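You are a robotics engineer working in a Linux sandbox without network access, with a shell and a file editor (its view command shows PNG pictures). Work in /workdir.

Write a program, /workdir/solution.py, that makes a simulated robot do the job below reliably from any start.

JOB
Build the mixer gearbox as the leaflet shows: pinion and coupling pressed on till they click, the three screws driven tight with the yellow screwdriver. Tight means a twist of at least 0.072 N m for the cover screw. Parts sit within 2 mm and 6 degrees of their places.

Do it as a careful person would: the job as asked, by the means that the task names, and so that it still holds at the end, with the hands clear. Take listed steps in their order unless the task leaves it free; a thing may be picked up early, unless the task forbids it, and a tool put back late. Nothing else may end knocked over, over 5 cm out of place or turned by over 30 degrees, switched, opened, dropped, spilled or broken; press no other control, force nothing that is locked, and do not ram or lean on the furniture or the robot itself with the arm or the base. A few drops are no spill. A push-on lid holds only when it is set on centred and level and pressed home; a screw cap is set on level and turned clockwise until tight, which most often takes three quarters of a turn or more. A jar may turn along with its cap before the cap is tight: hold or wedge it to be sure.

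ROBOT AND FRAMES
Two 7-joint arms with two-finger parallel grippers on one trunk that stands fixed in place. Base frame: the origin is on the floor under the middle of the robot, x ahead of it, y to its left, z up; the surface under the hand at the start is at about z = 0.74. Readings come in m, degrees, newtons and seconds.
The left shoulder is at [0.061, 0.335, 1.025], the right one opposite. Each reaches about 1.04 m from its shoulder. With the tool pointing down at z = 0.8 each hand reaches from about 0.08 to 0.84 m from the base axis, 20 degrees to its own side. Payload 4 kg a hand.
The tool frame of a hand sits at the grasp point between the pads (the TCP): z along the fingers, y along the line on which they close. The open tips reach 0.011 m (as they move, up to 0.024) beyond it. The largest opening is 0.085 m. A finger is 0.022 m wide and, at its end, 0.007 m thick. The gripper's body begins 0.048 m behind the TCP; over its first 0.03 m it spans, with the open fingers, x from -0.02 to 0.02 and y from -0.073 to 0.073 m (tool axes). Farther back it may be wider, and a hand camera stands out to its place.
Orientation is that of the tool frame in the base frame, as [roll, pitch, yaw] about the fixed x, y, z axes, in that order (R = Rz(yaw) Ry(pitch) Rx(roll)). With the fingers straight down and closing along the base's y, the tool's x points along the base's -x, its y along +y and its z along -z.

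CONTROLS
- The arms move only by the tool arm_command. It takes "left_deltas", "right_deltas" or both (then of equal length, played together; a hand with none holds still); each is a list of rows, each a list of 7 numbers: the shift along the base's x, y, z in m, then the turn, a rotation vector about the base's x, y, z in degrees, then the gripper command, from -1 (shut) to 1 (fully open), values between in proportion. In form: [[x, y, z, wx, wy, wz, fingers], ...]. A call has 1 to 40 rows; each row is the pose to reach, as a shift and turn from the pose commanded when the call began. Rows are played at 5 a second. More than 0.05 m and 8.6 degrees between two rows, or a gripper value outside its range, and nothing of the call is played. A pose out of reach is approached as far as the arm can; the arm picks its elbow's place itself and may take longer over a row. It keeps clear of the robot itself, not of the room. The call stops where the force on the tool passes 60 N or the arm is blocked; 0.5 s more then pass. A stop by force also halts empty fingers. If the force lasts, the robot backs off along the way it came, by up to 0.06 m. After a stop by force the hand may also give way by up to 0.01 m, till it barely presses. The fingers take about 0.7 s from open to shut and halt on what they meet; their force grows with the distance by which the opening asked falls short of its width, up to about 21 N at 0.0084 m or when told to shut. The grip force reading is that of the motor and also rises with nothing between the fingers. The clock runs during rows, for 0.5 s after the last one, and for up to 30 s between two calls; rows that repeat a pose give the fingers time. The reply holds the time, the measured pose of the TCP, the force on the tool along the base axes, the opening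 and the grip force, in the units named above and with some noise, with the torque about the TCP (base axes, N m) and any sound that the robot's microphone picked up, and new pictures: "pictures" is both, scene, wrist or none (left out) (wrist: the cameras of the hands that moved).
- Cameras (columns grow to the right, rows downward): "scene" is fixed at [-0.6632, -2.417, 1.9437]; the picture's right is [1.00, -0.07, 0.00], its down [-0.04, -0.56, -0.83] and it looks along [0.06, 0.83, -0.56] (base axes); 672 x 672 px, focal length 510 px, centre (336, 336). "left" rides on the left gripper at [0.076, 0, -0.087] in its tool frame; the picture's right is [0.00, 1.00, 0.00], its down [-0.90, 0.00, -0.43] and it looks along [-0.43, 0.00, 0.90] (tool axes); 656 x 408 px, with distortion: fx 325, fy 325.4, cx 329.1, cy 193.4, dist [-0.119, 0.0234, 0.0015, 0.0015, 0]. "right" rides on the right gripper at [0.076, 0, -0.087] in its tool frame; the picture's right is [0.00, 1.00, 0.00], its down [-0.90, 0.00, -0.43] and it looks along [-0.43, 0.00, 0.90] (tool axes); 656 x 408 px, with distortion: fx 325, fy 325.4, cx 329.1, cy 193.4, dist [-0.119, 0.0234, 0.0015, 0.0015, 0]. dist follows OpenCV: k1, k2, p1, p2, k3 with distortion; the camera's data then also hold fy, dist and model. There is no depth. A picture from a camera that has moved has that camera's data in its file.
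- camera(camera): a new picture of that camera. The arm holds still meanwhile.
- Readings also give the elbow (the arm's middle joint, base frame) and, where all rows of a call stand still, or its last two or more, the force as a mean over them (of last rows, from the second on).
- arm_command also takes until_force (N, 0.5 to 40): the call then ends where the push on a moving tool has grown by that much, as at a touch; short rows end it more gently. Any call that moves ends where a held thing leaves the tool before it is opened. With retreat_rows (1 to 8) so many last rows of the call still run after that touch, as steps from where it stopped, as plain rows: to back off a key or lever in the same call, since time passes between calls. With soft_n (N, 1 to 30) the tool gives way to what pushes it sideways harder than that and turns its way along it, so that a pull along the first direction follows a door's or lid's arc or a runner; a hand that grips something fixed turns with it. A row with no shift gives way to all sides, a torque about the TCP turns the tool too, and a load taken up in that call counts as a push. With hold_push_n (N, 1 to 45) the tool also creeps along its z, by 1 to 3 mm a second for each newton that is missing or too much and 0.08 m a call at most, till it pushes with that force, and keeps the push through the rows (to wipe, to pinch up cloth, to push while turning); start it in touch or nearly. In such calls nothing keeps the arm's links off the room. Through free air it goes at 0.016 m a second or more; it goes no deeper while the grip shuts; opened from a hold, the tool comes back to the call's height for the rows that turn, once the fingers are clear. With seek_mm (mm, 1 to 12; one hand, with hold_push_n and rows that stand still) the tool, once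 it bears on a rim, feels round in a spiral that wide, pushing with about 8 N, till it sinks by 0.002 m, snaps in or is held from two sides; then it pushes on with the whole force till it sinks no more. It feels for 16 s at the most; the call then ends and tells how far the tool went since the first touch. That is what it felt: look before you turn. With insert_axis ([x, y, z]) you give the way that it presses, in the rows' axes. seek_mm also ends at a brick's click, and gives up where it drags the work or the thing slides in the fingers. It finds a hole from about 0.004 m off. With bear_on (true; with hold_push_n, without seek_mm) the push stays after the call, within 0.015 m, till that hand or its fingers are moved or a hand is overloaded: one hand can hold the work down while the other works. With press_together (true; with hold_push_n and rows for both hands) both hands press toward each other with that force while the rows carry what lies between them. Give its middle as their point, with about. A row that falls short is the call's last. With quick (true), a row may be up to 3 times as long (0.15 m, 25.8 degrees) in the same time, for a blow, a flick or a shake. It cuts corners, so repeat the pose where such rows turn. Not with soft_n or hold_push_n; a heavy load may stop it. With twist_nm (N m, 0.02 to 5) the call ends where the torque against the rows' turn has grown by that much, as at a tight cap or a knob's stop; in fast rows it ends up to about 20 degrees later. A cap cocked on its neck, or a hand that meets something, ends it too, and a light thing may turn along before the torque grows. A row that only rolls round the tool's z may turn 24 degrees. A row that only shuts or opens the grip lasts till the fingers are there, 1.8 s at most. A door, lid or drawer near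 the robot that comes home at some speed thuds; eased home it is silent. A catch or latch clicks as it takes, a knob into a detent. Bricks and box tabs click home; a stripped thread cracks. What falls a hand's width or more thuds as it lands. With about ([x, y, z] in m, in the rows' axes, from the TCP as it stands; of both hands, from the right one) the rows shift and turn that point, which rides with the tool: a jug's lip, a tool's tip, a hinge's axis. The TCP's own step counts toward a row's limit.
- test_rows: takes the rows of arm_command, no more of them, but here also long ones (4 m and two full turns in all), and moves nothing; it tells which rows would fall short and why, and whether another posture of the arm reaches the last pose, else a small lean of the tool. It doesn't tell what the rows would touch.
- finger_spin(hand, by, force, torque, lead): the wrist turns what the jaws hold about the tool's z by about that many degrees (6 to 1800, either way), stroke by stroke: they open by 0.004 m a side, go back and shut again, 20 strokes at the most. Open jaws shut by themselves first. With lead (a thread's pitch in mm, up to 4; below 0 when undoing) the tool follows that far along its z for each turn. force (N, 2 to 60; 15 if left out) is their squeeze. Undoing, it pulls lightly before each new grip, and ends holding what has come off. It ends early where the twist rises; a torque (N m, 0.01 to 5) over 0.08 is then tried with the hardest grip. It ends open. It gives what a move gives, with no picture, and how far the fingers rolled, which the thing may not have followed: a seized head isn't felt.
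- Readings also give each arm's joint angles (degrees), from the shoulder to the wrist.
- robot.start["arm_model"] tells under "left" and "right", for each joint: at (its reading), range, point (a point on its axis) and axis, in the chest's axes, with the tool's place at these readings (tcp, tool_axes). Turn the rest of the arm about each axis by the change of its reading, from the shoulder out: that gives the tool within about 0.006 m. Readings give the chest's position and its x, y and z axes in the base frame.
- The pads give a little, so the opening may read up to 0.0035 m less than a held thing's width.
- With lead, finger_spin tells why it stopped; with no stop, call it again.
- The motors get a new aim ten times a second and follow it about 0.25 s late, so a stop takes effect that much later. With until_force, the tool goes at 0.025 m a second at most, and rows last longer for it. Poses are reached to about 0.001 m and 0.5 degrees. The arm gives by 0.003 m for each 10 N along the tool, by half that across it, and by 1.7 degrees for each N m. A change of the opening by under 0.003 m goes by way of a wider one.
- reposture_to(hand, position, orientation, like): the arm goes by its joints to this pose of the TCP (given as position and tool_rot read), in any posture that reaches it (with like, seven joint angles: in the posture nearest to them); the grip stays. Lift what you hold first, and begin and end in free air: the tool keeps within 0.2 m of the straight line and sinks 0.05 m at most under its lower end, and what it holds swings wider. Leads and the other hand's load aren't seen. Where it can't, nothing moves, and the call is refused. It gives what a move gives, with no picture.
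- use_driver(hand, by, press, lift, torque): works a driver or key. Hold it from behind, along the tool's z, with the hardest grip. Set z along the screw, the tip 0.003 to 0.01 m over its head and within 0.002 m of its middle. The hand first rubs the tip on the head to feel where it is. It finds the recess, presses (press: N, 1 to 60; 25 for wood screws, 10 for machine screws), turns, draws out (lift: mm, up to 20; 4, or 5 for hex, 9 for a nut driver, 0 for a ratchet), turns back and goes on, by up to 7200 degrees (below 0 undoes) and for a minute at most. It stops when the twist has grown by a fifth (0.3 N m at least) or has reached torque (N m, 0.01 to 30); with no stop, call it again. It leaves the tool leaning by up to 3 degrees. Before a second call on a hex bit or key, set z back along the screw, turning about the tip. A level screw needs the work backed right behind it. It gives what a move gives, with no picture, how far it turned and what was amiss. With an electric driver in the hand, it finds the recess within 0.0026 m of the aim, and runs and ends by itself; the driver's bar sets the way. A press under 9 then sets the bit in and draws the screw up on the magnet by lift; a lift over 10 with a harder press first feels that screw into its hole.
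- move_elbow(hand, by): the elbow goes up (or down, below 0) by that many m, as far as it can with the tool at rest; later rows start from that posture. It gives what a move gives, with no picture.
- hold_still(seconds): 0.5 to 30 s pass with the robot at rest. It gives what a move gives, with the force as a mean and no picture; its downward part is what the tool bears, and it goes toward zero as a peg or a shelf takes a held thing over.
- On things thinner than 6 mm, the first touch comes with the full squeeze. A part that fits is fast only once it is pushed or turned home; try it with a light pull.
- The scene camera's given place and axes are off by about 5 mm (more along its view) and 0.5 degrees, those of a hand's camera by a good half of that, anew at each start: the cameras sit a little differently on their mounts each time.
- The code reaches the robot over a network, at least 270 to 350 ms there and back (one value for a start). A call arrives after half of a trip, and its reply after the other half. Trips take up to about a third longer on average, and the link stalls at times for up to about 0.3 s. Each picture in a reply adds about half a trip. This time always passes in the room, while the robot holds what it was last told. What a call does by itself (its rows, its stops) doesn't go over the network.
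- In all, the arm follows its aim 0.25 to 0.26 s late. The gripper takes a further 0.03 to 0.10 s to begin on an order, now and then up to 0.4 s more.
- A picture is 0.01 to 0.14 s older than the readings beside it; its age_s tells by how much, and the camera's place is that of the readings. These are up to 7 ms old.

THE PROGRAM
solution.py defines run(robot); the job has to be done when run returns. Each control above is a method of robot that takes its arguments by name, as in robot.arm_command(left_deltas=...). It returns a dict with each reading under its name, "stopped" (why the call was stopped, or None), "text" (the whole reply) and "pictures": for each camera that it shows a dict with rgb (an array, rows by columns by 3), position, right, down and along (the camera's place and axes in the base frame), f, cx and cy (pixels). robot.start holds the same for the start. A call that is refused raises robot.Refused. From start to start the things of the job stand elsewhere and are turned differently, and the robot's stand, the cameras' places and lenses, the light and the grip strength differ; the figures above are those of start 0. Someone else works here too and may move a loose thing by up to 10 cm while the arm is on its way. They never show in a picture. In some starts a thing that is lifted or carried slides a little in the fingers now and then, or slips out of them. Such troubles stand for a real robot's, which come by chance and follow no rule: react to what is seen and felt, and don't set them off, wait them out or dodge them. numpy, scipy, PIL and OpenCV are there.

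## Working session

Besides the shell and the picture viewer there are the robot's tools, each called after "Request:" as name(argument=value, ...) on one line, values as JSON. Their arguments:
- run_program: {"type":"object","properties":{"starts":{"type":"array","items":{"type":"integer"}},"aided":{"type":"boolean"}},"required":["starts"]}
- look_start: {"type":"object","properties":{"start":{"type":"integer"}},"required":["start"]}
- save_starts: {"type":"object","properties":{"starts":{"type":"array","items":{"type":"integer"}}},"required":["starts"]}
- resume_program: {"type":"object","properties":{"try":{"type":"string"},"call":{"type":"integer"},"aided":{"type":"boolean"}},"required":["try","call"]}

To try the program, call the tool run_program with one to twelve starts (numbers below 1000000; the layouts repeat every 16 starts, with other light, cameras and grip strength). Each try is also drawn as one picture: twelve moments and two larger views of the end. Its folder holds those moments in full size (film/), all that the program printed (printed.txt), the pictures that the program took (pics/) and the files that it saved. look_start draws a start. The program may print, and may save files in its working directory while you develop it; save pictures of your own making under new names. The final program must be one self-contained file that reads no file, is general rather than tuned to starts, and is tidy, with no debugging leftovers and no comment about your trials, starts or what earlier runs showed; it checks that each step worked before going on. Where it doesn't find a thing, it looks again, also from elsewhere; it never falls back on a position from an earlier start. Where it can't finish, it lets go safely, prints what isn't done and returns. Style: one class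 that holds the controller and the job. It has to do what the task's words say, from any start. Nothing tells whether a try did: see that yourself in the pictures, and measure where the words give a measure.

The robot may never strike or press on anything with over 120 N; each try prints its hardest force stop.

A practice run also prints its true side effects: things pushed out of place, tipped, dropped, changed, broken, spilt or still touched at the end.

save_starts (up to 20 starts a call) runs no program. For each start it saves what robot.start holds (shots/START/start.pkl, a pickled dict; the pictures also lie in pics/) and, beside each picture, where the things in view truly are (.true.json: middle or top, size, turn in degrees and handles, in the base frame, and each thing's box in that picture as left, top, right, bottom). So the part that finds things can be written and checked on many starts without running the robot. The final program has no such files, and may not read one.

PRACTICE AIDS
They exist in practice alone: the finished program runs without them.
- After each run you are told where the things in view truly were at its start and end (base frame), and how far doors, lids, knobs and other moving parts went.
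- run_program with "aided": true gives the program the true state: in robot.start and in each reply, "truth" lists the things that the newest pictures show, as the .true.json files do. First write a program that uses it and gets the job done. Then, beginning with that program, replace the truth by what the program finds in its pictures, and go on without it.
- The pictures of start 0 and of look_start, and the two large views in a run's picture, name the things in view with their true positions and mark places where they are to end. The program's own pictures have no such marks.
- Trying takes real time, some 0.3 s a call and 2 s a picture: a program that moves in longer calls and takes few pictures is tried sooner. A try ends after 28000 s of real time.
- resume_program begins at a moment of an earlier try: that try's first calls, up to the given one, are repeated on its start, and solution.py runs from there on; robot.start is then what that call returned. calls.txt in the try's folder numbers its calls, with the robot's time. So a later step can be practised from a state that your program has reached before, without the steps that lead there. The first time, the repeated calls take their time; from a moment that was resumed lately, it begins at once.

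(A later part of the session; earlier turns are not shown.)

```bash
cd /workdir; cat src/g_*.py
```

```text
# ---------------------------------------------------------------- the controller and the job

class GearboxBuilder:
    ATTEMPTS = 10
    SIDES = ((100, 0), (180, 20), (260, 0))  # facing and lean for close looks at a thing
    LOW_SIDES = ((45, -40), (315, -40), (110, -30), (250, -30), (80, -40), (280, -40), (180, -30))  # for looks under the plate
    POSTURES = {USUAL: 0, (45, False): 3}  # with what each costs in planning
    TOOL_POSTURES = {(0, True): 0, (20, True): 0}
    DRIVING_POSTURE = (80, True)
    STROKE, PRESS, TWIST = 100, 6, 0.1  # degrees, N and N m; the screws are tight from 0.072 N m on
    EASING = np.array([6, 1.5, 0]) * MM  # how far a stroke may ease the screwdriver back: along the pads and across them

    def __init__(self, robot):
        self.robot, self.reading = robot, dict(robot.start)
        self.posture = dict.fromkeys(HANDS, USUAL)
        self.opening = dict.fromkeys(HANDS, FULLY_OPEN)
        self.holding = dict.fromkeys(HANDS)
        self.aim, self.heading = {}, {}
        for hand in HANDS:
            self.resume(hand)
        self.mounts = {hand: np.zeros(6) for hand in HANDS}
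        self.bench = self.case = self.clutter = None
        self.ceiling = BOARD_TOP + 0.13
        self.wanted = [seat.shape for seat in GEAR_TRAIN + SCREW_SEATS + [COUPLING_SEAT]] + [DRIVER]
        self.loose, self.mounted, self.tight, self.struck, self.views = [], [], [], [], []
        self.offered = []  # the seats to which a part has been brought
        self.stale = False  # whether things may lie elsewhere than listed
        self.taken_at = {}  # for each hand, where it took what it holds
        self.driver_home = None
        self.setbacks = Counter()  # how often each hand has failed in each posture in the present step

    # ------------------------------------------------------------ moving

    def call(self, control, **arguments):
        try:
            self.reading.update(getattr(self.robot, control)(**arguments))
        except self.robot.Refused as refusal:
            raise Trouble(f'{control} was refused: {refusal}') from None

    def measured(self, hand):
        return (np.array(self.reading[hand + '_position']),
                Rotation.from_euler('xyz', self.reading[hand + '_tool_rot'], degrees=True).as_matrix())

    def joints(self, hand):
        return np.array(self.reading[hand + '_joint angles'])

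    def flipped(self, hand):
        return self.joints(hand)[5] < 0

    def swivel(self, hand):
        position, axes = self.measured(hand)
        _, up, out = elbow_frame(hand, position - WRIST_TO_TCP * axes[:, 2])
        upper_arm = self.reading[hand + '_elbow'] - shoulder(hand)
        return np.degrees(np.arctan2(upper_arm @ out, upper_arm @ up))

    def pose(self, hand):
        position, axes = self.aim[hand]
        heading = self.heading[hand] + wrap(bearing(axes[:, 1]) - 90 - self.heading[hand])
        return np.array([*position, heading, np.degrees(np.arctan2(-axes[:, 2] @ level(heading), -axes[2, 2]))])

    def miss(self, hand, pose):
        return np.linalg.norm(self.measured(hand)[0] - pose[:3])

    def fingers(self, hand):
        return 2 * self.opening[hand] / FULLY_OPEN - 1

    def row(self, hand, pose):
        position, axes = self.aim[hand]
        rotation = Rotation.from_matrix(tool_axes(*pose[3:]) @ axes.T).as_rotvec(degrees=True)
        return [float(value) for value in (*(pose[:3] - position), *rotation, self.fingers(hand))]

    def path(self, hand, stops, step=0.045):
        here, poses = self.pose(hand), []
        for stop in stops:
            way = stop - here
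            count = int(max(np.linalg.norm(way[:3]) / step, np.hypot(*way[3:]) / 8)) + 1
            poses += [here + way * (i + 1) / count for i in range(count)] + [stop]
            here = stop
        return poses + [here]

    def play(self, paths, pictures='none', **options):
        """Moves the hands through their poses together. Returns False if they were stopped on the way."""
        count = max(map(len, paths.values()))
        for first in range(0, count, 40):
            parts = {hand: (path + path[-1:] * count)[first:min(first + 40, count)] for hand, path in paths.items()}
            rows = {hand + '_deltas': [self.row(hand, pose) for pose in part] for hand, part in parts.items()}
            self.call('arm_command', pictures=pictures if first + 40 >= count else 'none', **rows, **options)
            for hand, (*_, end) in parts.items():
                self.aim[hand], self.heading[hand] = (end[:3], tool_axes(*end[3:])), end[3]
                if self.reading['stopped'] or self.miss(hand, end) > 0.008:
                    self.resume(hand)
            if self.reading['stopped']:
                return False
        return True

    def resume(self, hand):
        """Takes the measured pose for the commanded one, after a call that ended in a place of its own."""
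        self.aim[hand] = self.measured(hand)
        if self.posture[hand] == USUAL and not self.flipped(hand):
            self.heading[hand] = bearing(self.aim[hand][0] - shoulder(hand)) + 180 - SIDE[hand] * self.joints(hand)[6]

    def move(self, hand, *stops, step=0.045, **options):
        if not self.play({hand: self.path(hand, stops, step)}, **options):
            raise Trouble('the move was stopped: ' + self.reading['stopped'])

    def settle(self, hand, pose, tolerance):
        """Goes to the pose and corrects until the hand, or the foot of what it holds, is there within the tolerance."""
        point = self.holding[hand].held.foot if self.holding[hand] else np.zeros(3)
        for tries_left in range(6, -1, -1):
            self.move(hand, pose, step=0.02)
            position, axes = self.measured(hand)
            error = position - pose[:3] + (axes - tool_axes(*pose[3:])) @ point
            if np.linalg.norm(error) < (tolerance if tries_left else 3 * MM):
                return
            self.aim[hand] = pose[:3] + 0.7 * error, self.aim[hand][1]
        raise Trouble('the hand does not get to its place')

    def push_down(self, hand, force, rows, seek=0):
        self.call('arm_command', hold_push_n=force, insert_axis=[0, 0, -1], **({'seek_mm': seek} if seek else {}),
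                  **{hand + '_deltas': [[0, 0, 0, 0, 0, 0, self.fingers(hand)]] * rows})
        self.resume(hand)

    def unload(self, hand):
        """Gives way until the hand no longer strains at what it holds."""
        for _ in range(3):
            force = np.array(self.reading[hand + '_force'])
            if np.linalg.norm(force) > 2:
                self.move(hand, self.pose(hand) + [*np.clip(0.22 * force, [-2, -2, 0], [2, 2, 5]) * MM, 0, 0])

    def unroll(self, hand):
        """Levels the line of the jaws, which a move that fell short may have left aslant."""
        *way, fingers = self.row(hand, self.pose(hand))
        count = int(np.linalg.norm(way[3:]) / 8)
        if count:
            self.call('arm_command', **{hand + '_deltas': [[*row, fingers] for row in np.linspace(0, way, count + 2).tolist()]})
            self.resume(hand)

    def set_fingers(self, hand, opening):
        self.opening[hand] = opening
        self.move(hand, self.pose(hand))

    def overhead(self, hand, pose):
        return overhead(hand, pose, self.ceiling, self.holding[hand] and self.holding[hand].held)

    def swing(self, hand, joints, floor=0):
        """Goes by the joints to these angles, with the TCP no lower than the floor. Tells whether the arm could."""
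        (x, y, z), rotation = hand_frame(hand, joints)
        try:
            self.call('reposture_to', hand=hand, position=[float(x), float(y), float(max(z, floor))],
                      orientation=rotation.as_euler('xyz', degrees=True).tolist(), like=joints.tolist())
        except Trouble:
            return False
        return True

    def swing_high(self, hand, joints):
        """Swings to these angles in short stages, turning the wrist while the arm is held high."""
        start, load = self.joints(hand), self.holding[hand]
        stops = np.array([start, [*ARM_HIGH, *start[4:]], [*ARM_HIGH, *joints[4:]], joints])
        stages = [q for a, b in zip(stops, stops[1:]) for q in np.linspace(a, b, int(abs(b - a).max() / 40) + 2)[1:]]
        for stage in stages[:-1]:
            self.swing(hand, stage, self.ceiling + 0.18 + (np.linalg.norm(load.held.foot) if load else 0))
        return self.swing(hand, joints)

    def gateway(self, hand, pose, posture):
        """A pose high over this one, drawn in or stood up as far as the posture needs."""
        poses = [raised(self.overhead(hand, drawn_in(hand, pose, pull) * [1, 1, 1, 1, share]), SWING)
                 for pull, share in product(np.arange(0, 0.25, 0.04), (1, 0.75, 0.5))]
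        return max(poses, key=lambda pose: min(ease(hand, pose, posture), 6))

    def reposture(self, hand, pose, posture):
        """Goes to the pose in another posture; where it can't, the arm goes back to where it began."""
        self.move(hand, raised(self.overhead(hand, self.pose(hand)), SWING))
        start, joints = self.joints(hand), joint_angles(hand, pose, *posture)[0]
        arrived = self.swing(hand, joints) or self.swing_high(hand, joints)
        if arrived:
            self.posture[hand], self.heading[hand] = posture, pose[3]
        else:
            self.swing_high(hand, start)
        self.resume(hand)
        if not arrived:
            raise Trouble('the arm cannot change its posture')

    def can_assume(self, hand, posture):
        """A swing does not flip the wrist of a loaded hand; that happens only by itself, in the course of a move."""
        return not self.holding[hand] or self.flipped(hand) == posture[1]

    def tidy_posture(self, hand):
        """Brings the arm back to its usual posture if it has drifted from it. Tells whether it did."""
        q = self.joints(hand)
        drifted = self.posture[hand] != USUAL or q[1] < 0 or q[5] < 0 or abs(q[4]) > 120 or abs(self.swivel(hand)) > 65
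        if not drifted or not self.can_assume(hand, USUAL):
            return False
        self.reposture(hand, self.gateway(hand, hand_pose(hand, MIDWAY[hand], 180, 0), (15, False)), (15, False))
        self.posture[hand] = USUAL
        self.resume(hand)
        return True

    def travel(self, hand, pose, posture=USUAL):
        """Takes the hand to the pose over the top of everything, with the other one out of the way."""
        self.park(HANDS[hand == 'left'])
        here = self.pose(hand)
        if posture != USUAL:
            pose = pose + [0, 0, 0, 360 * round((here[3] - pose[3]) / 360), 0]
        way, above = pose - here, self.overhead(hand, pose)
        if posture == self.posture[hand] and np.hypot(*way[:2]) < 0.012 and np.hypot(*way[3:]) < 6:
            self.move(hand, pose)
            return
        if posture != USUAL and self.can_assume(hand, posture):
            self.reposture(hand, self.gateway(hand, pose, posture), posture)
            self.move(hand, above)
        else:
            self.tidy_posture(hand)
            start = self.overhead(hand, self.pose(hand))
            self.move(hand, start, halfway(hand, start, above), above)
            if self.tidy_posture(hand):
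                self.move(hand, above)
        if self.miss(hand, above) > 0.01:
            raise Trouble('the place is out of reach')
        self.move(hand, pose)

    def park(self, hand):
        if self.miss(hand, PARKED[hand]) > 0.02:
            self.tidy_posture(hand)
            self.move(hand, self.overhead(hand, self.pose(hand)), hand_pose(hand, PARKED[hand], 180, 0))

    # ------------------------------------------------------------ looking

    def view(self, hand):
        view = View(self.reading['pictures'][hand], self.mounts[hand], self.reading[hand + '_grip_width'])
        if self.bench:
            self.bench.adopt(view)
        return view

    def look(self, hand):
        self.call('camera', camera=hand)
        return self.view(hand)

    def look_from(self, hand, pose):
        """A picture from this pose, or from as far as the open hand gets on its way there."""
        self.opening[hand] = FULLY_OPEN
        try:
            self.travel(hand, pose)
        except Trouble:
            self.unroll(hand)
        return self.look(hand)

    def look_at(self, hand, target, distance, facing, lean):
        return self.look_from(hand, viewpoint(hand, target, distance, facing, lean))

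    def survey(self, centre, turned_by):
        """Pictures of the whole bench, taken with both hands side by side."""
        views = []
        for hand in HANDS:
            self.opening[hand] = FULLY_OPEN
            self.tidy_posture(hand)
        for x, y in ((-0.155, 0.3), (-0.155, 0.1), (0.04, 0.1), (0.04, 0.3)):
            paths = {}
            for hand, target in zip(HANDS, (centre + [x, y, 0], centre + [x, y - 0.4, 0])):
                facing = 180 - SIDE[hand] * turned_by - bearing(target - shoulder(hand))
                paths[hand] = self.path(hand, [self.overhead(hand, self.pose(hand)), viewpoint(hand, target, 0.3, facing, 25)])
            if not self.play(paths, pictures='wrist'):
                raise Trouble('the survey was stopped: ' + self.reading['stopped'])
            views += [self.view(hand) for hand in HANDS]
        return views

    def find_bench(self):
        """Finds the board and the case, and learns from the holes in its posts how the cameras sit on the hands."""
        views = [View(self.robot.start['pictures']['scene'], np.zeros(6))] + [self.view(hand) for hand in HANDS]
        centre, yaw = find_board(views, BOARD_TOP, 2 * BOARD.corners.max(0)) or (np.array([0.57, 0, BOARD_TOP]), 0)
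        for turned_by in (0, 30):
            self.views = self.survey(centre, turned_by)
            centre, yaw = find_board(self.views, BOARD_TOP, 2 * BOARD.corners.max(0)) or (centre, yaw)
            guess = Thing(CASE, centre + CASE_ON_BOARD * level(yaw), turn(UP, yaw - 90))
            views = self.views + [self.look_at(hand, guess.foot + POST_TOP * MM * UP, 0.21, facing, lean)
                                  for hand in HANDS for facing, lean in ((70, 5), (180, 20), (290, 5))]
            self.case = fit_case(guess, views, 0.025, list(self.mounts.values()))
            if self.case:
                board = Thing(BOARD, self.case.foot - CASE_ON_BOARD * level(yaw) - BOARD.height * UP, self.case.axes @ turn(UP, 90))
                self.bench = Bench(refine(board, self.views, [self.case], 4 * MM), self.views)
                self.ceiling = self.bench.top + 0.13
                return
        raise Missing('the gear case was not found')

    def fixed(self):
        return [self.case] + self.mounted

    def besides(self, thing):
        return [other for other in self.fixed() + self.loose if other is not thing]

    def relief(self, without=None):
        return Relief(self.bench, self.besides(without), self.clutter)

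    def take_stock(self, afresh=True):
        """Lists the loose things that the latest survey shows; unless afresh, those that it confirms are kept."""
< truncated lines 295-462 >
... close_on(self, thing, take, grip):
        hand = take.hand
        clear = thing.placed(thing.shape.corners)[:, 2].max() + 0.028 - take.pose[2]
        self.settle(hand, take.backed(min(clear, 0.03)), (take.opening - grip.width) / 6)
        if not self.play({hand: self.path(hand, [take.pose], 0.008)}, until_force=5) and self.miss(hand, take.pose) > 2.5 * MM:
            raise Trouble(f'the fingers met something beside the {thing.shape.name}')
        self.set_fingers(hand, 0)
        if not self.grips(hand, grip):
            self.let_go(take)
            raise Trouble(f'the fingers did not close on the {thing.shape.name}')
        position, axes = self.measured(hand)
        foot = (grip.foot - position) @ axes
        self.holding[hand] = replace(grip, held=replace(grip.held, foot=np.array([foot[0], grip.held.foot[1], foot[2]])))
        if thing.shape is DRIVER:
            self.driver_home = self.driver_home or thing

    def grips(self, hand, grip):
        return -4.5 * MM < self.reading[hand + '_grip_width'] - grip.width < 3.5 * MM + 2 * grip.skew

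    def check_grip(self, hand):
        if not self.grips(hand, self.holding[hand]):
            raise Trouble(f'the {self.holding[hand].held.shape.name} is not in the fingers as it should be')

    def in_hand(self, hand):
        """The held thing, where it is in the room."""
        position, axes = self.measured(hand)
        held = self.holding[hand].held
        return replace(held, foot=position + axes @ held.foot, axes=axes @ held.axes)

    def let_go(self, reach):
        self.set_fingers(reach.hand, max(reach.opening, min(self.reading[reach.hand + '_grip_width'] + 5 * MM, FULLY_OPEN)))
        self.holding[reach.hand] = None

    def release(self, reach):
        hand = reach.hand
        self.let_go(reach)
        self.move(hand, raised(self.pose(hand), 0.02), step=0.01)
        self.move(hand, self.overhead(hand, self.pose(hand)))

    def lower(self, hand, by):
        """Lowers the hand until it or its load touches something."""
        self.play({hand: self.path(hand, [raised(self.pose(hand), -by)], 0.003)}, until_force=1.5)

    def set_down(self, put):
        self.approach(put, 0.02)
        self.lower(put.hand, 0.024)
        self.release(put)

    def goal(self, seat):
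        return Thing(seat.shape, self.case.placed(np.array([*seat.xy, seat.height]) * MM), self.case.axes)

    def insert(self, put, seat):
        """Feels the held part onto its seat and presses it home. Tells whether it was felt to get there.

        A part that sticks on its shaft is never pulled hard, for the case would come along with it."""
        hand, goal, lift = put.hand, self.goal(seat), (seat.entry - seat.height + 2) * MM
        self.approach(put, lift + 0.012)
        orientation = self.pose(hand)[3:]
        pose = np.array([*goal.foot - tool_axes(*orientation) @ self.holding[hand].held.foot, *orientation])
        for seek in seat.seeks:
            self.check_grip(hand)
            self.settle(hand, raised(pose, lift), 0.6 * MM)
            self.push_down(hand, seat.push, 5 if seek else 12, seek)
            clicked, short = 'snap' in self.reading['text'], (self.in_hand(hand).foot[2] - goal.foot[2]) / MM
            self.unload(hand)
            if clicked and seat.clicks:
                return True
            self.check_grip(hand)
            if short < seat.leeway and not seat.clicks:
                if short > 1.5:
                    self.press_afresh(hand, seat.push)
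                return short <= 1.5
            clear = raised(self.pose(hand), pose[2] + lift + 0.012 - self.pose(hand)[2])
            if not self.play({hand: self.path(hand, [clear], 0.004)}, until_force=3):
                return False
        raise Trouble(f'the {seat.shape.name} does not go onto its seat')

    def press_afresh(self, hand, force):
        """Loosens the grip, so that a cocked part can right itself, and presses it on again."""
        self.set_fingers(hand, self.holding[hand].width + 5 * MM)
        self.set_fingers(hand, 0)
        self.push_down(hand, force, 8)

    def glimpse(self, hand, seat):
        """Whether a look from above shows the part on its seat."""
        goal = self.goal(seat)
        return sighted(goal, self.look_at(hand, goal.middle, 0.19, 180, 18), 2 * MM, self.fixed()).match > seat.match

    def examine(self, seat):
        """The part as looks from three sides show it on its seat, home or not; None if they don't."""
        goal = self.goal(seat)
        hand = nearer_hand(goal.middle)
        views = [self.look_at(hand, goal.middle, 0.13 + 2 * seat.shape.extent, facing, lean) for facing, lean in self.SIDES]
        fit = fit_on_seat(goal, (seat.entry - seat.height) * MM, views, self.fixed())
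        return fit if fit and fit.match > seat.match + 0.05 else None

    def mount(self, seat):
        """Mounts a part. Returns False if it was only laid ready for that, or if its seat needs a closer look."""
        goal, part = self.goal(seat), self.examine(seat) if seat in self.offered else None
        if not part or seat.clicks or np.linalg.norm(part.middle - goal.middle) > 2.5 * MM:
            plan = self.fetch(part or self.pick_out(seat.shape), goal)
            if plan.goal is not goal:
                self.set_down(plan.put)
                return False
            self.offered.append(seat)
            home = self.insert(plan.put, seat)
            self.release(plan.put)
            if not (home and (seat.clicks or self.glimpse(plan.put.hand, seat))):
                return False
        self.mounted.append(goal)
        self.wanted.remove(seat.shape)
        self.loose = [thing for thing in self.loose if thing.shape in self.wanted]
        return True

    # ------------------------------------------------------------ driving the screws

    def driving_hands(self):
        """The hands that reach the screws well, each with its cost: the screwdriver lies ready for the right one."""
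        reach = {hand: np.hypot(*(post_holes(self.case) - shoulder(hand))[:, :2].T).max() for hand in HANDS}
        return {hand: cost for hand, cost in zip(HANDS, (8, 0)) if reach[hand] <= max(0.765, min(reach.values()))}

    def driving_pose(self, hand, tip, heading):
        """The pose in which the held screwdriver stands upright with its tip at this place."""
        held = self.holding[hand].held
        lean = np.degrees(np.arctan2(held.axis[0], -held.axis[2]))
        heading = self.heading[hand] + wrap(heading - self.heading[hand])
        return np.array([*tip - tool_axes(heading, lean) @ held.foot, heading, lean])

    def sight_bit(self, hand, height):
        """Measures in a picture, which is returned, how the screwdriver is held; its tip is at this height."""
        view, driver = self.look(hand), self.in_hand(hand)
        ring = driver.placed([0, 0, DRIVER.prisms[0][2]])
        mark = ring + 2.4 * MM * unit(np.cross(driver.axis, np.cross(view.place - ring, driver.axis)))
        pixel = find_bit(view, view.project(mark), 14)
        if pixel is None:
            raise Trouble('the screwdriver has shifted in the fingers')
        eye, ray = view.place + driver.foot - mark, view.ray(pixel)
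        (position, axes), held = self.measured(hand), self.holding[hand].held
        foot = (eye + ray * (height - eye[2]) / ray[2] - position) @ axes
        swing = np.cross(held.axis, unit(held.foot - held.axis * (held.axis @ held.foot) - foot))
        self.holding[hand].held = replace(held, foot=foot, axes=Rotation.from_rotvec(swing).as_matrix() @ held.axes)
        return view

    def gauge_bit(self, hand, screw, heading):
        """Finds the tip by resting it on the cover beside the screw."""
        spot = self.case.placed([*0.8 * self.case.local(screw.foot)[:2], COVER_TOP * MM])
        self.move(hand, self.driving_pose(hand, spot + 0.02 * UP, heading))
        self.push_down(hand, 3, 36)
        self.check_grip(hand)
        self.sight_bit(hand, spot[2])
        self.move(hand, raised(self.pose(hand), 0.02))

    def take_aim(self, hand, screw, heading, trust):
        """Holds the bit over the screw and measures both in one picture; trust is the picture's weight for the screw."""
        self.move(hand, self.driving_pose(hand, screw.placed(RECESS * UP) + 0.014 * UP, heading))
        if self.swivel(hand) < self.DRIVING_POSTURE[0] - 15:
            elbow = joint_angles(hand, self.pose(hand), *self.DRIVING_POSTURE)[1]
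            self.call('move_elbow', hand=hand, by=float(elbow[2] - self.reading[hand + '_elbow'][2]))
        self.check_grip(hand)
        view = self.sight_bit(hand, self.in_hand(hand).foot[2])
        fit = sighted(screw, view, 3 * MM, self.besides(screw) + [self.in_hand(hand)])
        if fit.match > 0.25:
            screw.foot[:2] += trust * (fit.foot - screw.foot)[:2]

    def stroke(self, hand, recess, heading, hold):
        """Presses the bit into the recess and turns, easing the tip back towards its place hold in tool axes.

        Returns how far over the recess the tip ended, and whether the twist stopped the turn."""
        start = self.driving_pose(hand, recess + 0.006 * UP, heading)
        self.settle(hand, start, 0.7 * MM)
        drift = tool_axes(0, start[4]) @ (self.holding[hand].held.foot - hold)
        back = turn(UP, heading) @ np.clip(drift, -self.EASING, self.EASING)
        turning = [swung(start + [*back * min(2 * share, 1), 0, 0], recess, -share * self.STROKE)
                   for share in np.linspace(0, 1, 15)[1:]]
        self.play({hand: [start] * 6 + turning}, hold_push_n=self.PRESS, insert_axis=[0, 0, -1], twist_nm=self.TWIST)
        self.resume(hand)
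        over, twisted = self.in_hand(hand).foot[2] - recess[2], 'torque' in (self.reading['stopped'] or '')
        lifted = raised(self.pose(hand), max(0.014 - over, 0.012))
        returning = [swung(lifted, recess, angle) for angle in np.linspace(0, start[3] - lifted[3], 15)]
        if not self.play({hand: self.path(hand, [lifted]) + returning}):
            raise Trouble('the move was stopped: ' + self.reading['stopped'])
        return over, twisted

    def drive(self, hand, screw, hold):
        """Drives a screw in, stroke by stroke, until its head is down and it has withstood the twist three times.

        Where a stroke ends at an unexpected height, the tip is gauged anew."""
        heading = bearing(screw.foot - shoulder(hand)) + self.STROKE / 2
        self.travel(hand, self.driving_pose(hand, screw.foot + 0.035 * UP, heading), self.DRIVING_POSTURE)
        highest = self.goal(SCREW_SEATS[0]).foot[2]
        lowest, stops, gauged = highest - SCREW_TRAVEL, 0, False
        for _ in range(48):
            if not gauged:
                self.gauge_bit(hand, screw, heading)
            self.take_aim(hand, screw, heading, 0.4 if gauged else 1)
            over, twisted = self.stroke(hand, screw.placed(RECESS * UP), heading, hold)
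            down = abs(over) < 2 * MM and screw.foot[2] < lowest + 2 * MM
            screw.foot[2] = np.clip(screw.foot[2] + 0.4 * np.clip(over, -2 * MM, 2 * MM) - 0.15 * MM, lowest, highest)
            gauged = abs(over) < 2 * MM and (down or not twisted)
            stops = stops + 1 if twisted and down else 0
            if stops == 3:
                return
            if abs(self.holding[hand].held.foot[0] - hold[0]) > 0.02:
                raise Trouble('the screwdriver has turned too far in the fingers')
        raise Trouble('a screw does not get tight')

    def tighten(self):
        """Drives the screws that are not tight yet. Returns False if the screwdriver was only laid ready for that."""
        screws = [screw for screw in self.mounted if screw.shape is SCREW and screw not in self.tight]
        if screws:
            plan = self.fetch(self.pick_out(DRIVER))
            if plan.goal:
                self.set_down(plan.put)
                return False
            hand = plan.take.hand
            self.move(hand, self.overhead(hand, np.array([*self.pose(hand)[:4], -20])))
            for screw in screws:
                self.drive(hand, screw, plan.grip.held.foot)
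                self.tight.append(screw)
            self.set_down(plan.put)
        self.stale = True
        return True

    def return_driver(self):
        """Tells whether the screwdriver is seen at its home; if it is not, it is taken there."""
        driver, home = self.pick_out(DRIVER), self.driver_home
        at_home = np.linalg.norm(driver.middle - home.middle) < 0.03 and driver.axis @ home.axis > np.cos(np.radians(20))
        if not at_home:
            self.set_down(self.pick_up(driver, None).put)
        return at_home

    # ------------------------------------------------------------ the job

    def prepare(self):
        self.find_bench()
        self.take_stock()
        return True

    def recover(self):
        """Gets the hands up and free: what one still holds goes back to where it was taken from."""
        self.stale = True
        for hand in HANDS:
            self.unroll(hand)
            self.move(hand, self.overhead(hand, self.pose(hand)), step=0.015)
            if self.holding[hand] and self.reading[hand + '_grip_width'] > 3 * MM:
                self.set_down(self.taken_at[hand])
            self.holding[hand] = None

    def persist(self, step):
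        """Tries a step until it has worked. Tells whether it has."""
        self.setbacks.clear()
        for attempt in range(self.ATTEMPTS):
            try:
                if attempt:
                    self.recover()
                if step():
                    return True
            except Trouble as trouble:
                print(f'Trouble: {trouble}.')
                if isinstance(trouble, Missing):
                    break
        return False

    def withdraw(self, hand):
        """Parks the hand; what it could not put back is first lowered onto whatever is under it."""
        if self.holding[hand]:
            self.lower(hand, 0.3)
            self.release(self.taken_at[hand])
        self.park(hand)

    def build(self):
        steps = [('finding the case', self.prepare)]
        steps += [(f'mounting the {seat.shape.name}', partial(self.mount, seat)) for seat in GEAR_TRAIN + SCREW_SEATS]
        steps += [('driving the screws tight', self.tighten), ('mounting the coupling', partial(self.mount, COUPLING_SEAT)),
                  ('laying the screwdriver back', self.return_driver)]
        while steps and self.persist(steps[0][1]):
            steps.pop(0)
        for ending in [self.recover] + [partial(self.withdraw, hand) for hand in HANDS]:
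            try:
                ending()
            except Trouble as trouble:
                print(f'Trouble: {trouble}.')
        print('Not done: ' + ', '.join(name for name, _ in steps) + '.' if steps else 'The gearbox is built.')


def run(robot):
    GearboxBuilder(robot).build()
```

```bash
cd /workdir; sed -n 290,465p src/g_job.py
```

```text
    def relief(self, without=None):
        return Relief(self.bench, self.besides(without), self.clutter)

    def take_stock(self, afresh=True):
        """Lists the loose things that the latest survey shows; unless afresh, those that it confirms are kept."""
        known = [thing for thing in self.loose
                 if not afresh and credible(rated(thing, best_views(self.views, thing.middle, self.fixed()), self.fixed()))]
        missing = Counter(self.wanted) - Counter(thing.shape for thing in known)
        self.loose = known + self.bench.find(missing, self.views, self.fixed() + known)
        self.clutter = self.bench.clutter(self.views, self.fixed() + self.loose)
        self.stale = False

    def search_case(self, shape):
        """What may be a lost thing of this shape, after close looks at the case: beside it, under it or on top of anything."""
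        hand = nearer_hand(self.case.foot)
        poses = [viewpoint(hand, self.case.placed(POST_TOP * MM * UP), 0.2, *side) for side in self.SIDES]
        poses += self.vantages(hand, self.case.placed(0.015 * UP), 0.27, self.LOW_SIDES)
        views = self.views + [self.look_from(hand, pose) for pose in sorted(poses, key=lambda pose: pose[3])]
        self.loose = [thing for thing in self.loose if thing.shape is not shape or credible(thing)]
        self.loose += self.bench.find([shape], views, self.fixed() + self.loose)
        return strongest(self.bench.find([shape], views, self.fixed() + self.loose, perched=True), 3)

    def pick_out(self, shape):
        """A loose thing of this shape; if there is none, the bench is looked over again, from other sides too."""
        for turned_by in (None, 0, 30, -30, 55, -55)[self.stale:]:
            if turned_by is not None:
                self.views = self.survey(self.bench.board.foot + BOARD.height * UP, turned_by)
                self.take_stock(afresh=turned_by != 0)
            lost = sum(thing.shape is shape and credible(thing) for thing in self.loose) < self.wanted.count(shape)
            perched = self.search_case(shape) if lost and turned_by in (0, 55) else []
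            things = [thing for thing in self.loose + perched if thing.shape is shape and (credible(thing) or self.doubts(thing) < 2)]
            for thing in sorted(things, key=lambda thing: (not credible(thing), self.doubts(thing), -thing.evidence)):
                plain = credible(thing) if shape in (COVER, DRIVER) else thing.tilt < 1 and credible(thing, 1.25)
                found = thing if plain and not self.bench.perched(thing) else self.study(thing)
                if found:
                    return found
        raise Missing(f'the {shape.name} was not found')

    def doubts(self, thing):
        """How often a thing of this shape at this place has come to nothing."""
        return sum(other.shape is thing.shape and np.linalg.norm(other.middle - thing.middle) < 0.008 for other in self.struck)

    def strike(self, thing):
        self.loose = [other for other in self.loose if other is not thing]
        self.struck.append(thing)

    def relist(self, thing, fit):
        self.loose = [other for other in self.loose if other is not thing] + [fit]
        return fit

    def vantages(self, hand, target, distance, sides):
        """The poses within reach for looks at the target from these sides, each raised until the open hand is clear."""
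        relief, lifts = self.relief(), np.arange(0, 0.25, 0.01)
        for side in sides:
            pose = viewpoint(hand, target, distance, *side, floor=0)
            room = relief.room(raised(pose, lifts - 0.01)[:, :3], pose[3] + 0 * lifts, pose[4], FULLY_OPEN)
            pose = raised(pose, lifts[room.argmax()])
            if ease(hand, pose) > -3:
                yield pose

    def study(self, thing):
        """The loose thing as close pictures from three sides show it; if they don't, it is struck off the list."""
        def hidden(pose):
            eye = pose[:3] + tool_axes(*pose[3:]) @ CAMERA_PLACE
            return max(0.2, np.any([other.hides(thing.core(0.8), eye) for other in self.fixed()], axis=0).mean())

        hand, distance = nearer_hand(thing.middle), 0.15 + 2 * thing.shape.extent
        poses = [*self.vantages(hand, thing.middle, distance, self.SIDES),
                 *self.vantages(hand, thing.middle, distance + 0.04, self.LOW_SIDES)]
        views = [self.look_from(hand, pose) for pose in sorted(poses, key=hidden)[:3]]
        perched, others = self.bench.perched(thing), self.besides(thing)
        fit = self.bench.locate(thing.shape, thing.middle, views, others, perched)
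        sure = credible(fit, 1.4 if perched and thing.shape is SCREW else 0.9)
        if sure and not (thing.shape is SCREW and self.bench.fixture(fit, views, others)):
            return self.relist(thing, fit)
        self.strike(thing)
        return None

    def relocate(self, hand, thing):
        """The loose thing as the hand sees it from where it is, or else as a study finds it."""
        guess = thing if thing.shape is COVER else replace(thing, slack=Thing.slack)
        fit = sighted(guess, self.look(hand), 6 * MM, self.besides(thing))
        fit = self.relist(thing, replace(fit, slack=thing.slack)) if credible(fit) else self.study(thing)
        if not fit:
            raise Trouble(f'the {thing.shape.name} is not where it was seen')
        return fit

    # ------------------------------------------------------------ handling

    def planner(self, relief, hands, costs):
        postures = {hand: {posture: extra + cost + self.setbacks[hand, posture] for posture, cost in costs.items()}
                    for hand, extra in hands.items()}
        return Planner(relief, self.ceiling, {hand: self.pose(hand) for hand in HANDS}, postures)

    def plan(self, thing, goal):
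        """A plan for taking a part to its goal or the screwdriver up for use; else for laying it ready for that."""
        relief = self.relief(without=thing)
        planner = self.planner(relief, dict.fromkeys(HANDS, 0), self.POSTURES)
        if thing.shape is DRIVER:
            tools, home = self.planner(relief, self.driving_hands(), self.TOOL_POSTURES), self.driver_home or thing
            plan = tools.borrow(thing, home) or planner.plan(shaft_grips(thing), tools.handy_places(home))
        else:
            direct = goal and (thing.tilt < (20 if thing.shape is COVER else 1) or thing.shape is SCREW)
            roofed = not self.bench.perched(thing) and covers(self.case, thing.placed(thing.shape.corners), 1 * MM).any()
            choices, spots = grips(thing), planner.resting_places(thing.shape, self.case.axes)
            plan = not roofed and (direct and planner.plan(choices, [goal]) or planner.plan(choices, spots, loosely=True)
                                   or planner.plan(shifting_grips(thing), spots, loosely=True))
            plan = plan or planner.plan(slanting_grips(thing), spots, loosely=True)
        if not plan:
            self.strike(thing)
            raise Crowded(f'there is no way to grip the {thing.shape.name}')
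        return plan

    def fetch(self, thing, goal=None):
        """Picks up a thing, a part for its goal, and returns the plan that it was gripped for."""
        try:
            return self.pick_up(thing, goal)
        except Crowded:
            self.make_room(thing)
            raise

    def make_room(self, thing):
        """Moves the nearest small part from beside the thing to a free spot."""
        def gap(other):
            return np.linalg.norm(thing.placed(thing.shape.corners) - other.middle, axis=1).min() - other.shape.radius

        neighbours = [other for other in self.loose if other.shape not in (COVER, DRIVER, SCREW) and gap(other) < 0.045]
        if neighbours:
            self.loose.append(thing)
            self.set_down(self.pick_up(min(neighbours, key=gap), None).put)

    def pick_up(self, thing, goal):
        plan = self.plan(thing, goal)
        for _ in range(3):
            take = plan.take
            self.opening[take.hand] = self.opening_for_look(take)
            self.approach(take, HOVER)
            thing = self.relocate(take.hand, thing)
            plan = self.plan(thing, goal)
            if plan.take.hand == take.hand and abs(wrap(plan.take.pose[3] - take.pose[3])) < 25:
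                break
        self.grasp(plan, thing)
        return plan

    def opening_for_look(self, take):
        """A wider opening than the grip needs, so that the fingers hide less, if there is room for it."""
        pose, wide = take.backed(HOVER)[None], min(take.opening + 0.02, FULLY_OPEN)
        return wide if self.relief().room(pose[:, :3], pose[:, 3], pose[0, 4], wide)[0] > 1 else take.opening

    def approach(self, reach, distance):
        """Goes to this distance before a planned pose. A way that fails counts against that hand and posture."""
        try:
            self.travel(reach.hand, reach.backed(distance), reach.posture)
        except Trouble:
            self.setbacks[reach.hand, reach.posture] += 3
            raise

    def grasp(self, plan, thing):
        hand = plan.take.hand
        self.opening[hand] = plan.take.opening
        self.approach(plan.take, HOVER)
        take = replace(plan.take, pose=np.array([*plan.take.pose[:3], *self.pose(hand)[3:]]))
        self.strike(thing)
        try:
            self.close_on(thing, take, plan.grip)
            self.taken_at[hand] = plan.put if take.slanting else plan.take
        finally:
            if not self.play({hand: self.path(hand, [take.backed(0.02), take.backed(HOVER)])}):
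                self.move(hand, take.backed(HOVER))
        self.move(hand, self.overhead(hand, self.pose(hand)))
        self.check_grip(hand)

    def close_on(self, thing, take, grip):
        hand = take.hand
        clear = thing.placed(thing.shape.corners)[:, 2].max() + 0.028 - take.pose[2]
        self.settle(hand, take.backed(min(clear, 0.03)), (take.opening - grip.width) / 6)
```

Request:
run_program(starts=[48,50,51,63], aided=true)

```text
start 48: the program ran to its end; ended at 1966 s after 692 calls; force stops 0; side effects: none; picture: runs/029_start48/film.png
truly, at the start (base frame, m): white gear middle [0.492, 0.011, 0.763], turned 68.0 degrees; blue gear middle [0.468, 0.285, 0.767], turned 115.0 degrees; black gear middle [0.583, 0.326, 0.78], turned -118.0 degrees; long bush middle [0.734, -0.055, 0.763], turned -89.0 degrees; ball bearing middle [0.43, 0.074, 0.745], turned -72.0 degrees; gearbox cover middle [0.641, -0.235, 0.772], turned 13.0 degrees; brass pinion middle [0.568, -0.083, 0.763], turned -55.0 degrees; cover screw middle [0.765, -0.139, 0.763], turned 7.0 degrees; cover screw middle [0.515, 0.065, 0.763], turned 179.0 degrees; cover screw middle [0.76, -0.204, 0.763], turned 28.0 degrees; drive coupling middle [0.462, 0.153, 0.764], turned 168.0 degrees; cross screwdriver middle [0.51, -0.265, 0.769], turned -90.0 degrees; gear case middle [0.64, 0.0, 0.802], turned -90.0 degrees; green work board middle [0.615, 0.0, 0.752], turned -90.0 degrees
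truly, at the end (base frame, m): gearbox cover middle [0.641, 0.001, 0.855], turned -90.0 degrees; brass pinion middle [0.64, 0.052, 0.819], turned 38.0 degrees; cover screw middle [0.64, 0.075, 0.851], turned -176.0 degrees; drive coupling middle [0.638, -0.045, 0.863], turned 170.0 degrees; cross screwdriver middle [0.51, -0.265, 0.769], turned -90.0 degrees
Trouble: the fingers did not close on the pinion.
Trouble: dropped on purpose.
Trouble: dropped on purpose.
Trouble: dropped on purpose.
Trouble: dropped on purpose.
The gearbox is built.

start 50: the program ran to its end; ended at 2630 s after 893 calls; force stops 0; side effects: none; picture: runs/029_start50/film.png
truly, at the start (base frame, m): white gear middle [0.485, -0.02, 0.757], turned -83.0 degrees; blue gear middle [0.534, 0.143, 0.767], turned 10.0 degrees; black gear middle [0.764, 0.241, 0.78], turned 99.0 degrees; long bush middle [0.773, 0.187, 0.763], turned 152.0 degrees; short bush middle [0.619, -0.16, 0.759], turned 176.0 degrees; ball bearing middle [0.646, -0.409, 0.759], turned 47.0 degrees; gearbox cover middle [0.75, -0.277, 0.772], turned -64.0 degrees; brass pinion middle [0.701, 0.299, 0.763], turned 36.0 degrees; cover screw middle [0.811, -0.064, 0.763], turned 42.0 degrees; cover screw middle [0.53, -0.058, 0.763], turned -170.0 degrees; cover screw middle [0.537, -0.166, 0.763], turned 124.0 degrees; drive coupling middle [0.508, -0.24, 0.764], turned -41.0 degrees; cross screwdriver middle [0.56, -0.315, 0.769], turned -90.0 degrees; gear case middle [0.69, -0.05, 0.802], turned -90.0 degrees; green work board middle [0.665, -0.05, 0.752], turned -90.0 degrees
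truly, at the end (base frame, m): white gear middle [0.69, -0.029, 0.819], turned -31.0 degrees; blue gear middle [0.69, -0.061, 0.823], turned 154.0 degrees; long bush middle [0.69, -0.029, 0.837], turned 141.0 degrees; gearbox cover middle [0.543, -0.063, 0.762], turned -107.0 degrees; brass pinion middle [0.69, 0.001, 0.819], turned -14.0 degrees; cross screwdriver middle [0.56, -0.315, 0.769], turned -90.0 degrees
Trouble: dropped on purpose.
Trouble: dropped on purpose.
Trouble: dropped on purpose.
Trouble: dropped on purpose.
Trouble: there is no way to grip the screw.
The gearbox is built.

start 51: the program ran to its end; ended at 860 s after 257 calls; force stops 0; side effects: none; picture: runs/029_start51/film.png
truly, at the start (base frame, m): white gear middle [0.504, 0.177, 0.763], turned 28.0 degrees; blue gear middle [0.673, 0.049, 0.767], turned -100.0 degrees; black gear middle [0.712, 0.135, 0.78], turned 146.0 degrees; long bush middle [0.571, 0.011, 0.763], turned -99.0 degrees; short bush middle [0.533, 0.226, 0.759], turned -168.0 degrees; ball bearing middle [0.504, 0.008, 0.759], turned -103.0 degrees; gearbox cover middle [0.702, -0.343, 0.772], turned -117.0 degrees; brass pinion middle [0.582, 0.06, 0.763], turned 18.0 degrees; cover screw middle [0.46, -0.063, 0.763], turned -30.0 degrees; cover screw middle [0.459, -0.092, 0.763], turned -96.0 degrees; drive coupling middle [0.743, -0.124, 0.764], turned -164.0 degrees; cross screwdriver middle [0.51, -0.365, 0.769], turned -90.0 degrees; gear case middle [0.64, -0.1, 0.802], turned -90.0 degrees; green work board middle [0.615, -0.1, 0.752], turned -90.0 degrees
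truly, at the end (base frame, m): black gear middle [0.809, -0.087, 0.764], turned 32.0 degrees; long bush middle [0.571, 0.011, 0.763], turned -99.0 degrees; short bush middle [0.533, 0.226, 0.759], turned -168.0 degrees; gearbox cover middle [0.702, -0.343, 0.772], turned -117.0 degrees; cross screwdriver middle [0.51, -0.365, 0.769], turned -90.0 degrees
Trouble: the fingers did not close on the white gear.
Trouble: dropped on purpose.
Trouble: the black gear was not found.
Not done: mounting the black gear, mounting the long bush, mounting the short bush, mounting the bearing, mounting the cover, mounting the screw, mounting the screw, mounting the screw, driving the screws tight, mounting the coupling, laying the screwdriver back.

start 63: the program ran to its end; ended at 952 s after 306 calls; force stops 0; side effects: none; picture: runs/029_start63/film.png
truly, at the start (base frame, m): white gear middle [0.65, 0.109, 0.763], turned -109.0 degrees; blue gear middle [0.515, 0.088, 0.767], turned -155.0 degrees; black gear middle [0.521, -0.003, 0.78], turned 124.0 degrees; long bush middle [0.718, 0.219, 0.763], turned 140.0 degrees; short bush middle [0.6, 0.092, 0.759], turned -137.0 degrees; ball bearing middle [0.603, 0.006, 0.759], turned 37.0 degrees; gearbox cover middle [0.725, -0.33, 0.772], turned -90.0 degrees; brass pinion middle [0.593, -0.218, 0.763], turned -131.0 degrees; cover screw middle [0.675, 0.016, 0.763], turned 133.0 degrees; cover screw middle [0.749, -0.213, 0.763], turned 143.0 degrees; cover screw middle [0.811, -0.367, 0.763], turned -14.0 degrees; drive coupling middle [0.793, -0.03, 0.764], turned 42.0 degrees; cross screwdriver middle [0.56, -0.365, 0.769], turned -90.0 degrees; gear case middle [0.69, -0.1, 0.802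], turned -90.0 degrees; green work board middle [0.665, -0.1, 0.752], turned -90.0 degrees
truly, at the end (base frame, m): white gear middle [0.69, -0.078, 0.819], turned -79.0 degrees; blue gear middle [0.69, -0.11, 0.823], turned -54.0 degrees; black gear middle [0.658, -0.106, 0.774], turned 54.0 degrees; long bush middle [0.718, 0.219, 0.763], turned 140.0 degrees; short bush middle [0.6, 0.092, 0.759], turned -137.0 degrees; ball bearing middle [0.603, 0.006, 0.759], turned 37.0 degrees; gearbox cover middle [0.725, -0.33, 0.772], turned -90.0 degrees; brass pinion middle [0.69, -0.048, 0.819], turned 172.0 degrees; cover screw middle [0.675, 0.016, 0.763], turned 133.0 degrees; drive coupling middle [0.793, -0.03, 0.764], turned 42.0 degrees; cross screwdriver middle [0.56, -0.365, 0.769], turned -90.0 degrees
Trouble: the blue gear is not where it was seen.
Trouble: dropped on purpose.
Trouble: there is no way to grip the black gear.
Trouble: there is no way to grip the black gear.
Trouble: there is no way to grip the black gear.
Trouble: there is no way to grip the black gear.
Trouble: there is no way to grip the black gear.
Trouble: there is no way to grip the black gear.
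Trouble: there is no way to grip the black gear.
Not done: mounting the black gear, mounting the long bush, mounting the short bush, mounting the bearing, mounting the cover, mounting the screw, mounting the screw, mounting the screw, driving the screws tight, mounting the coupling, laying the screwdriver back.
```

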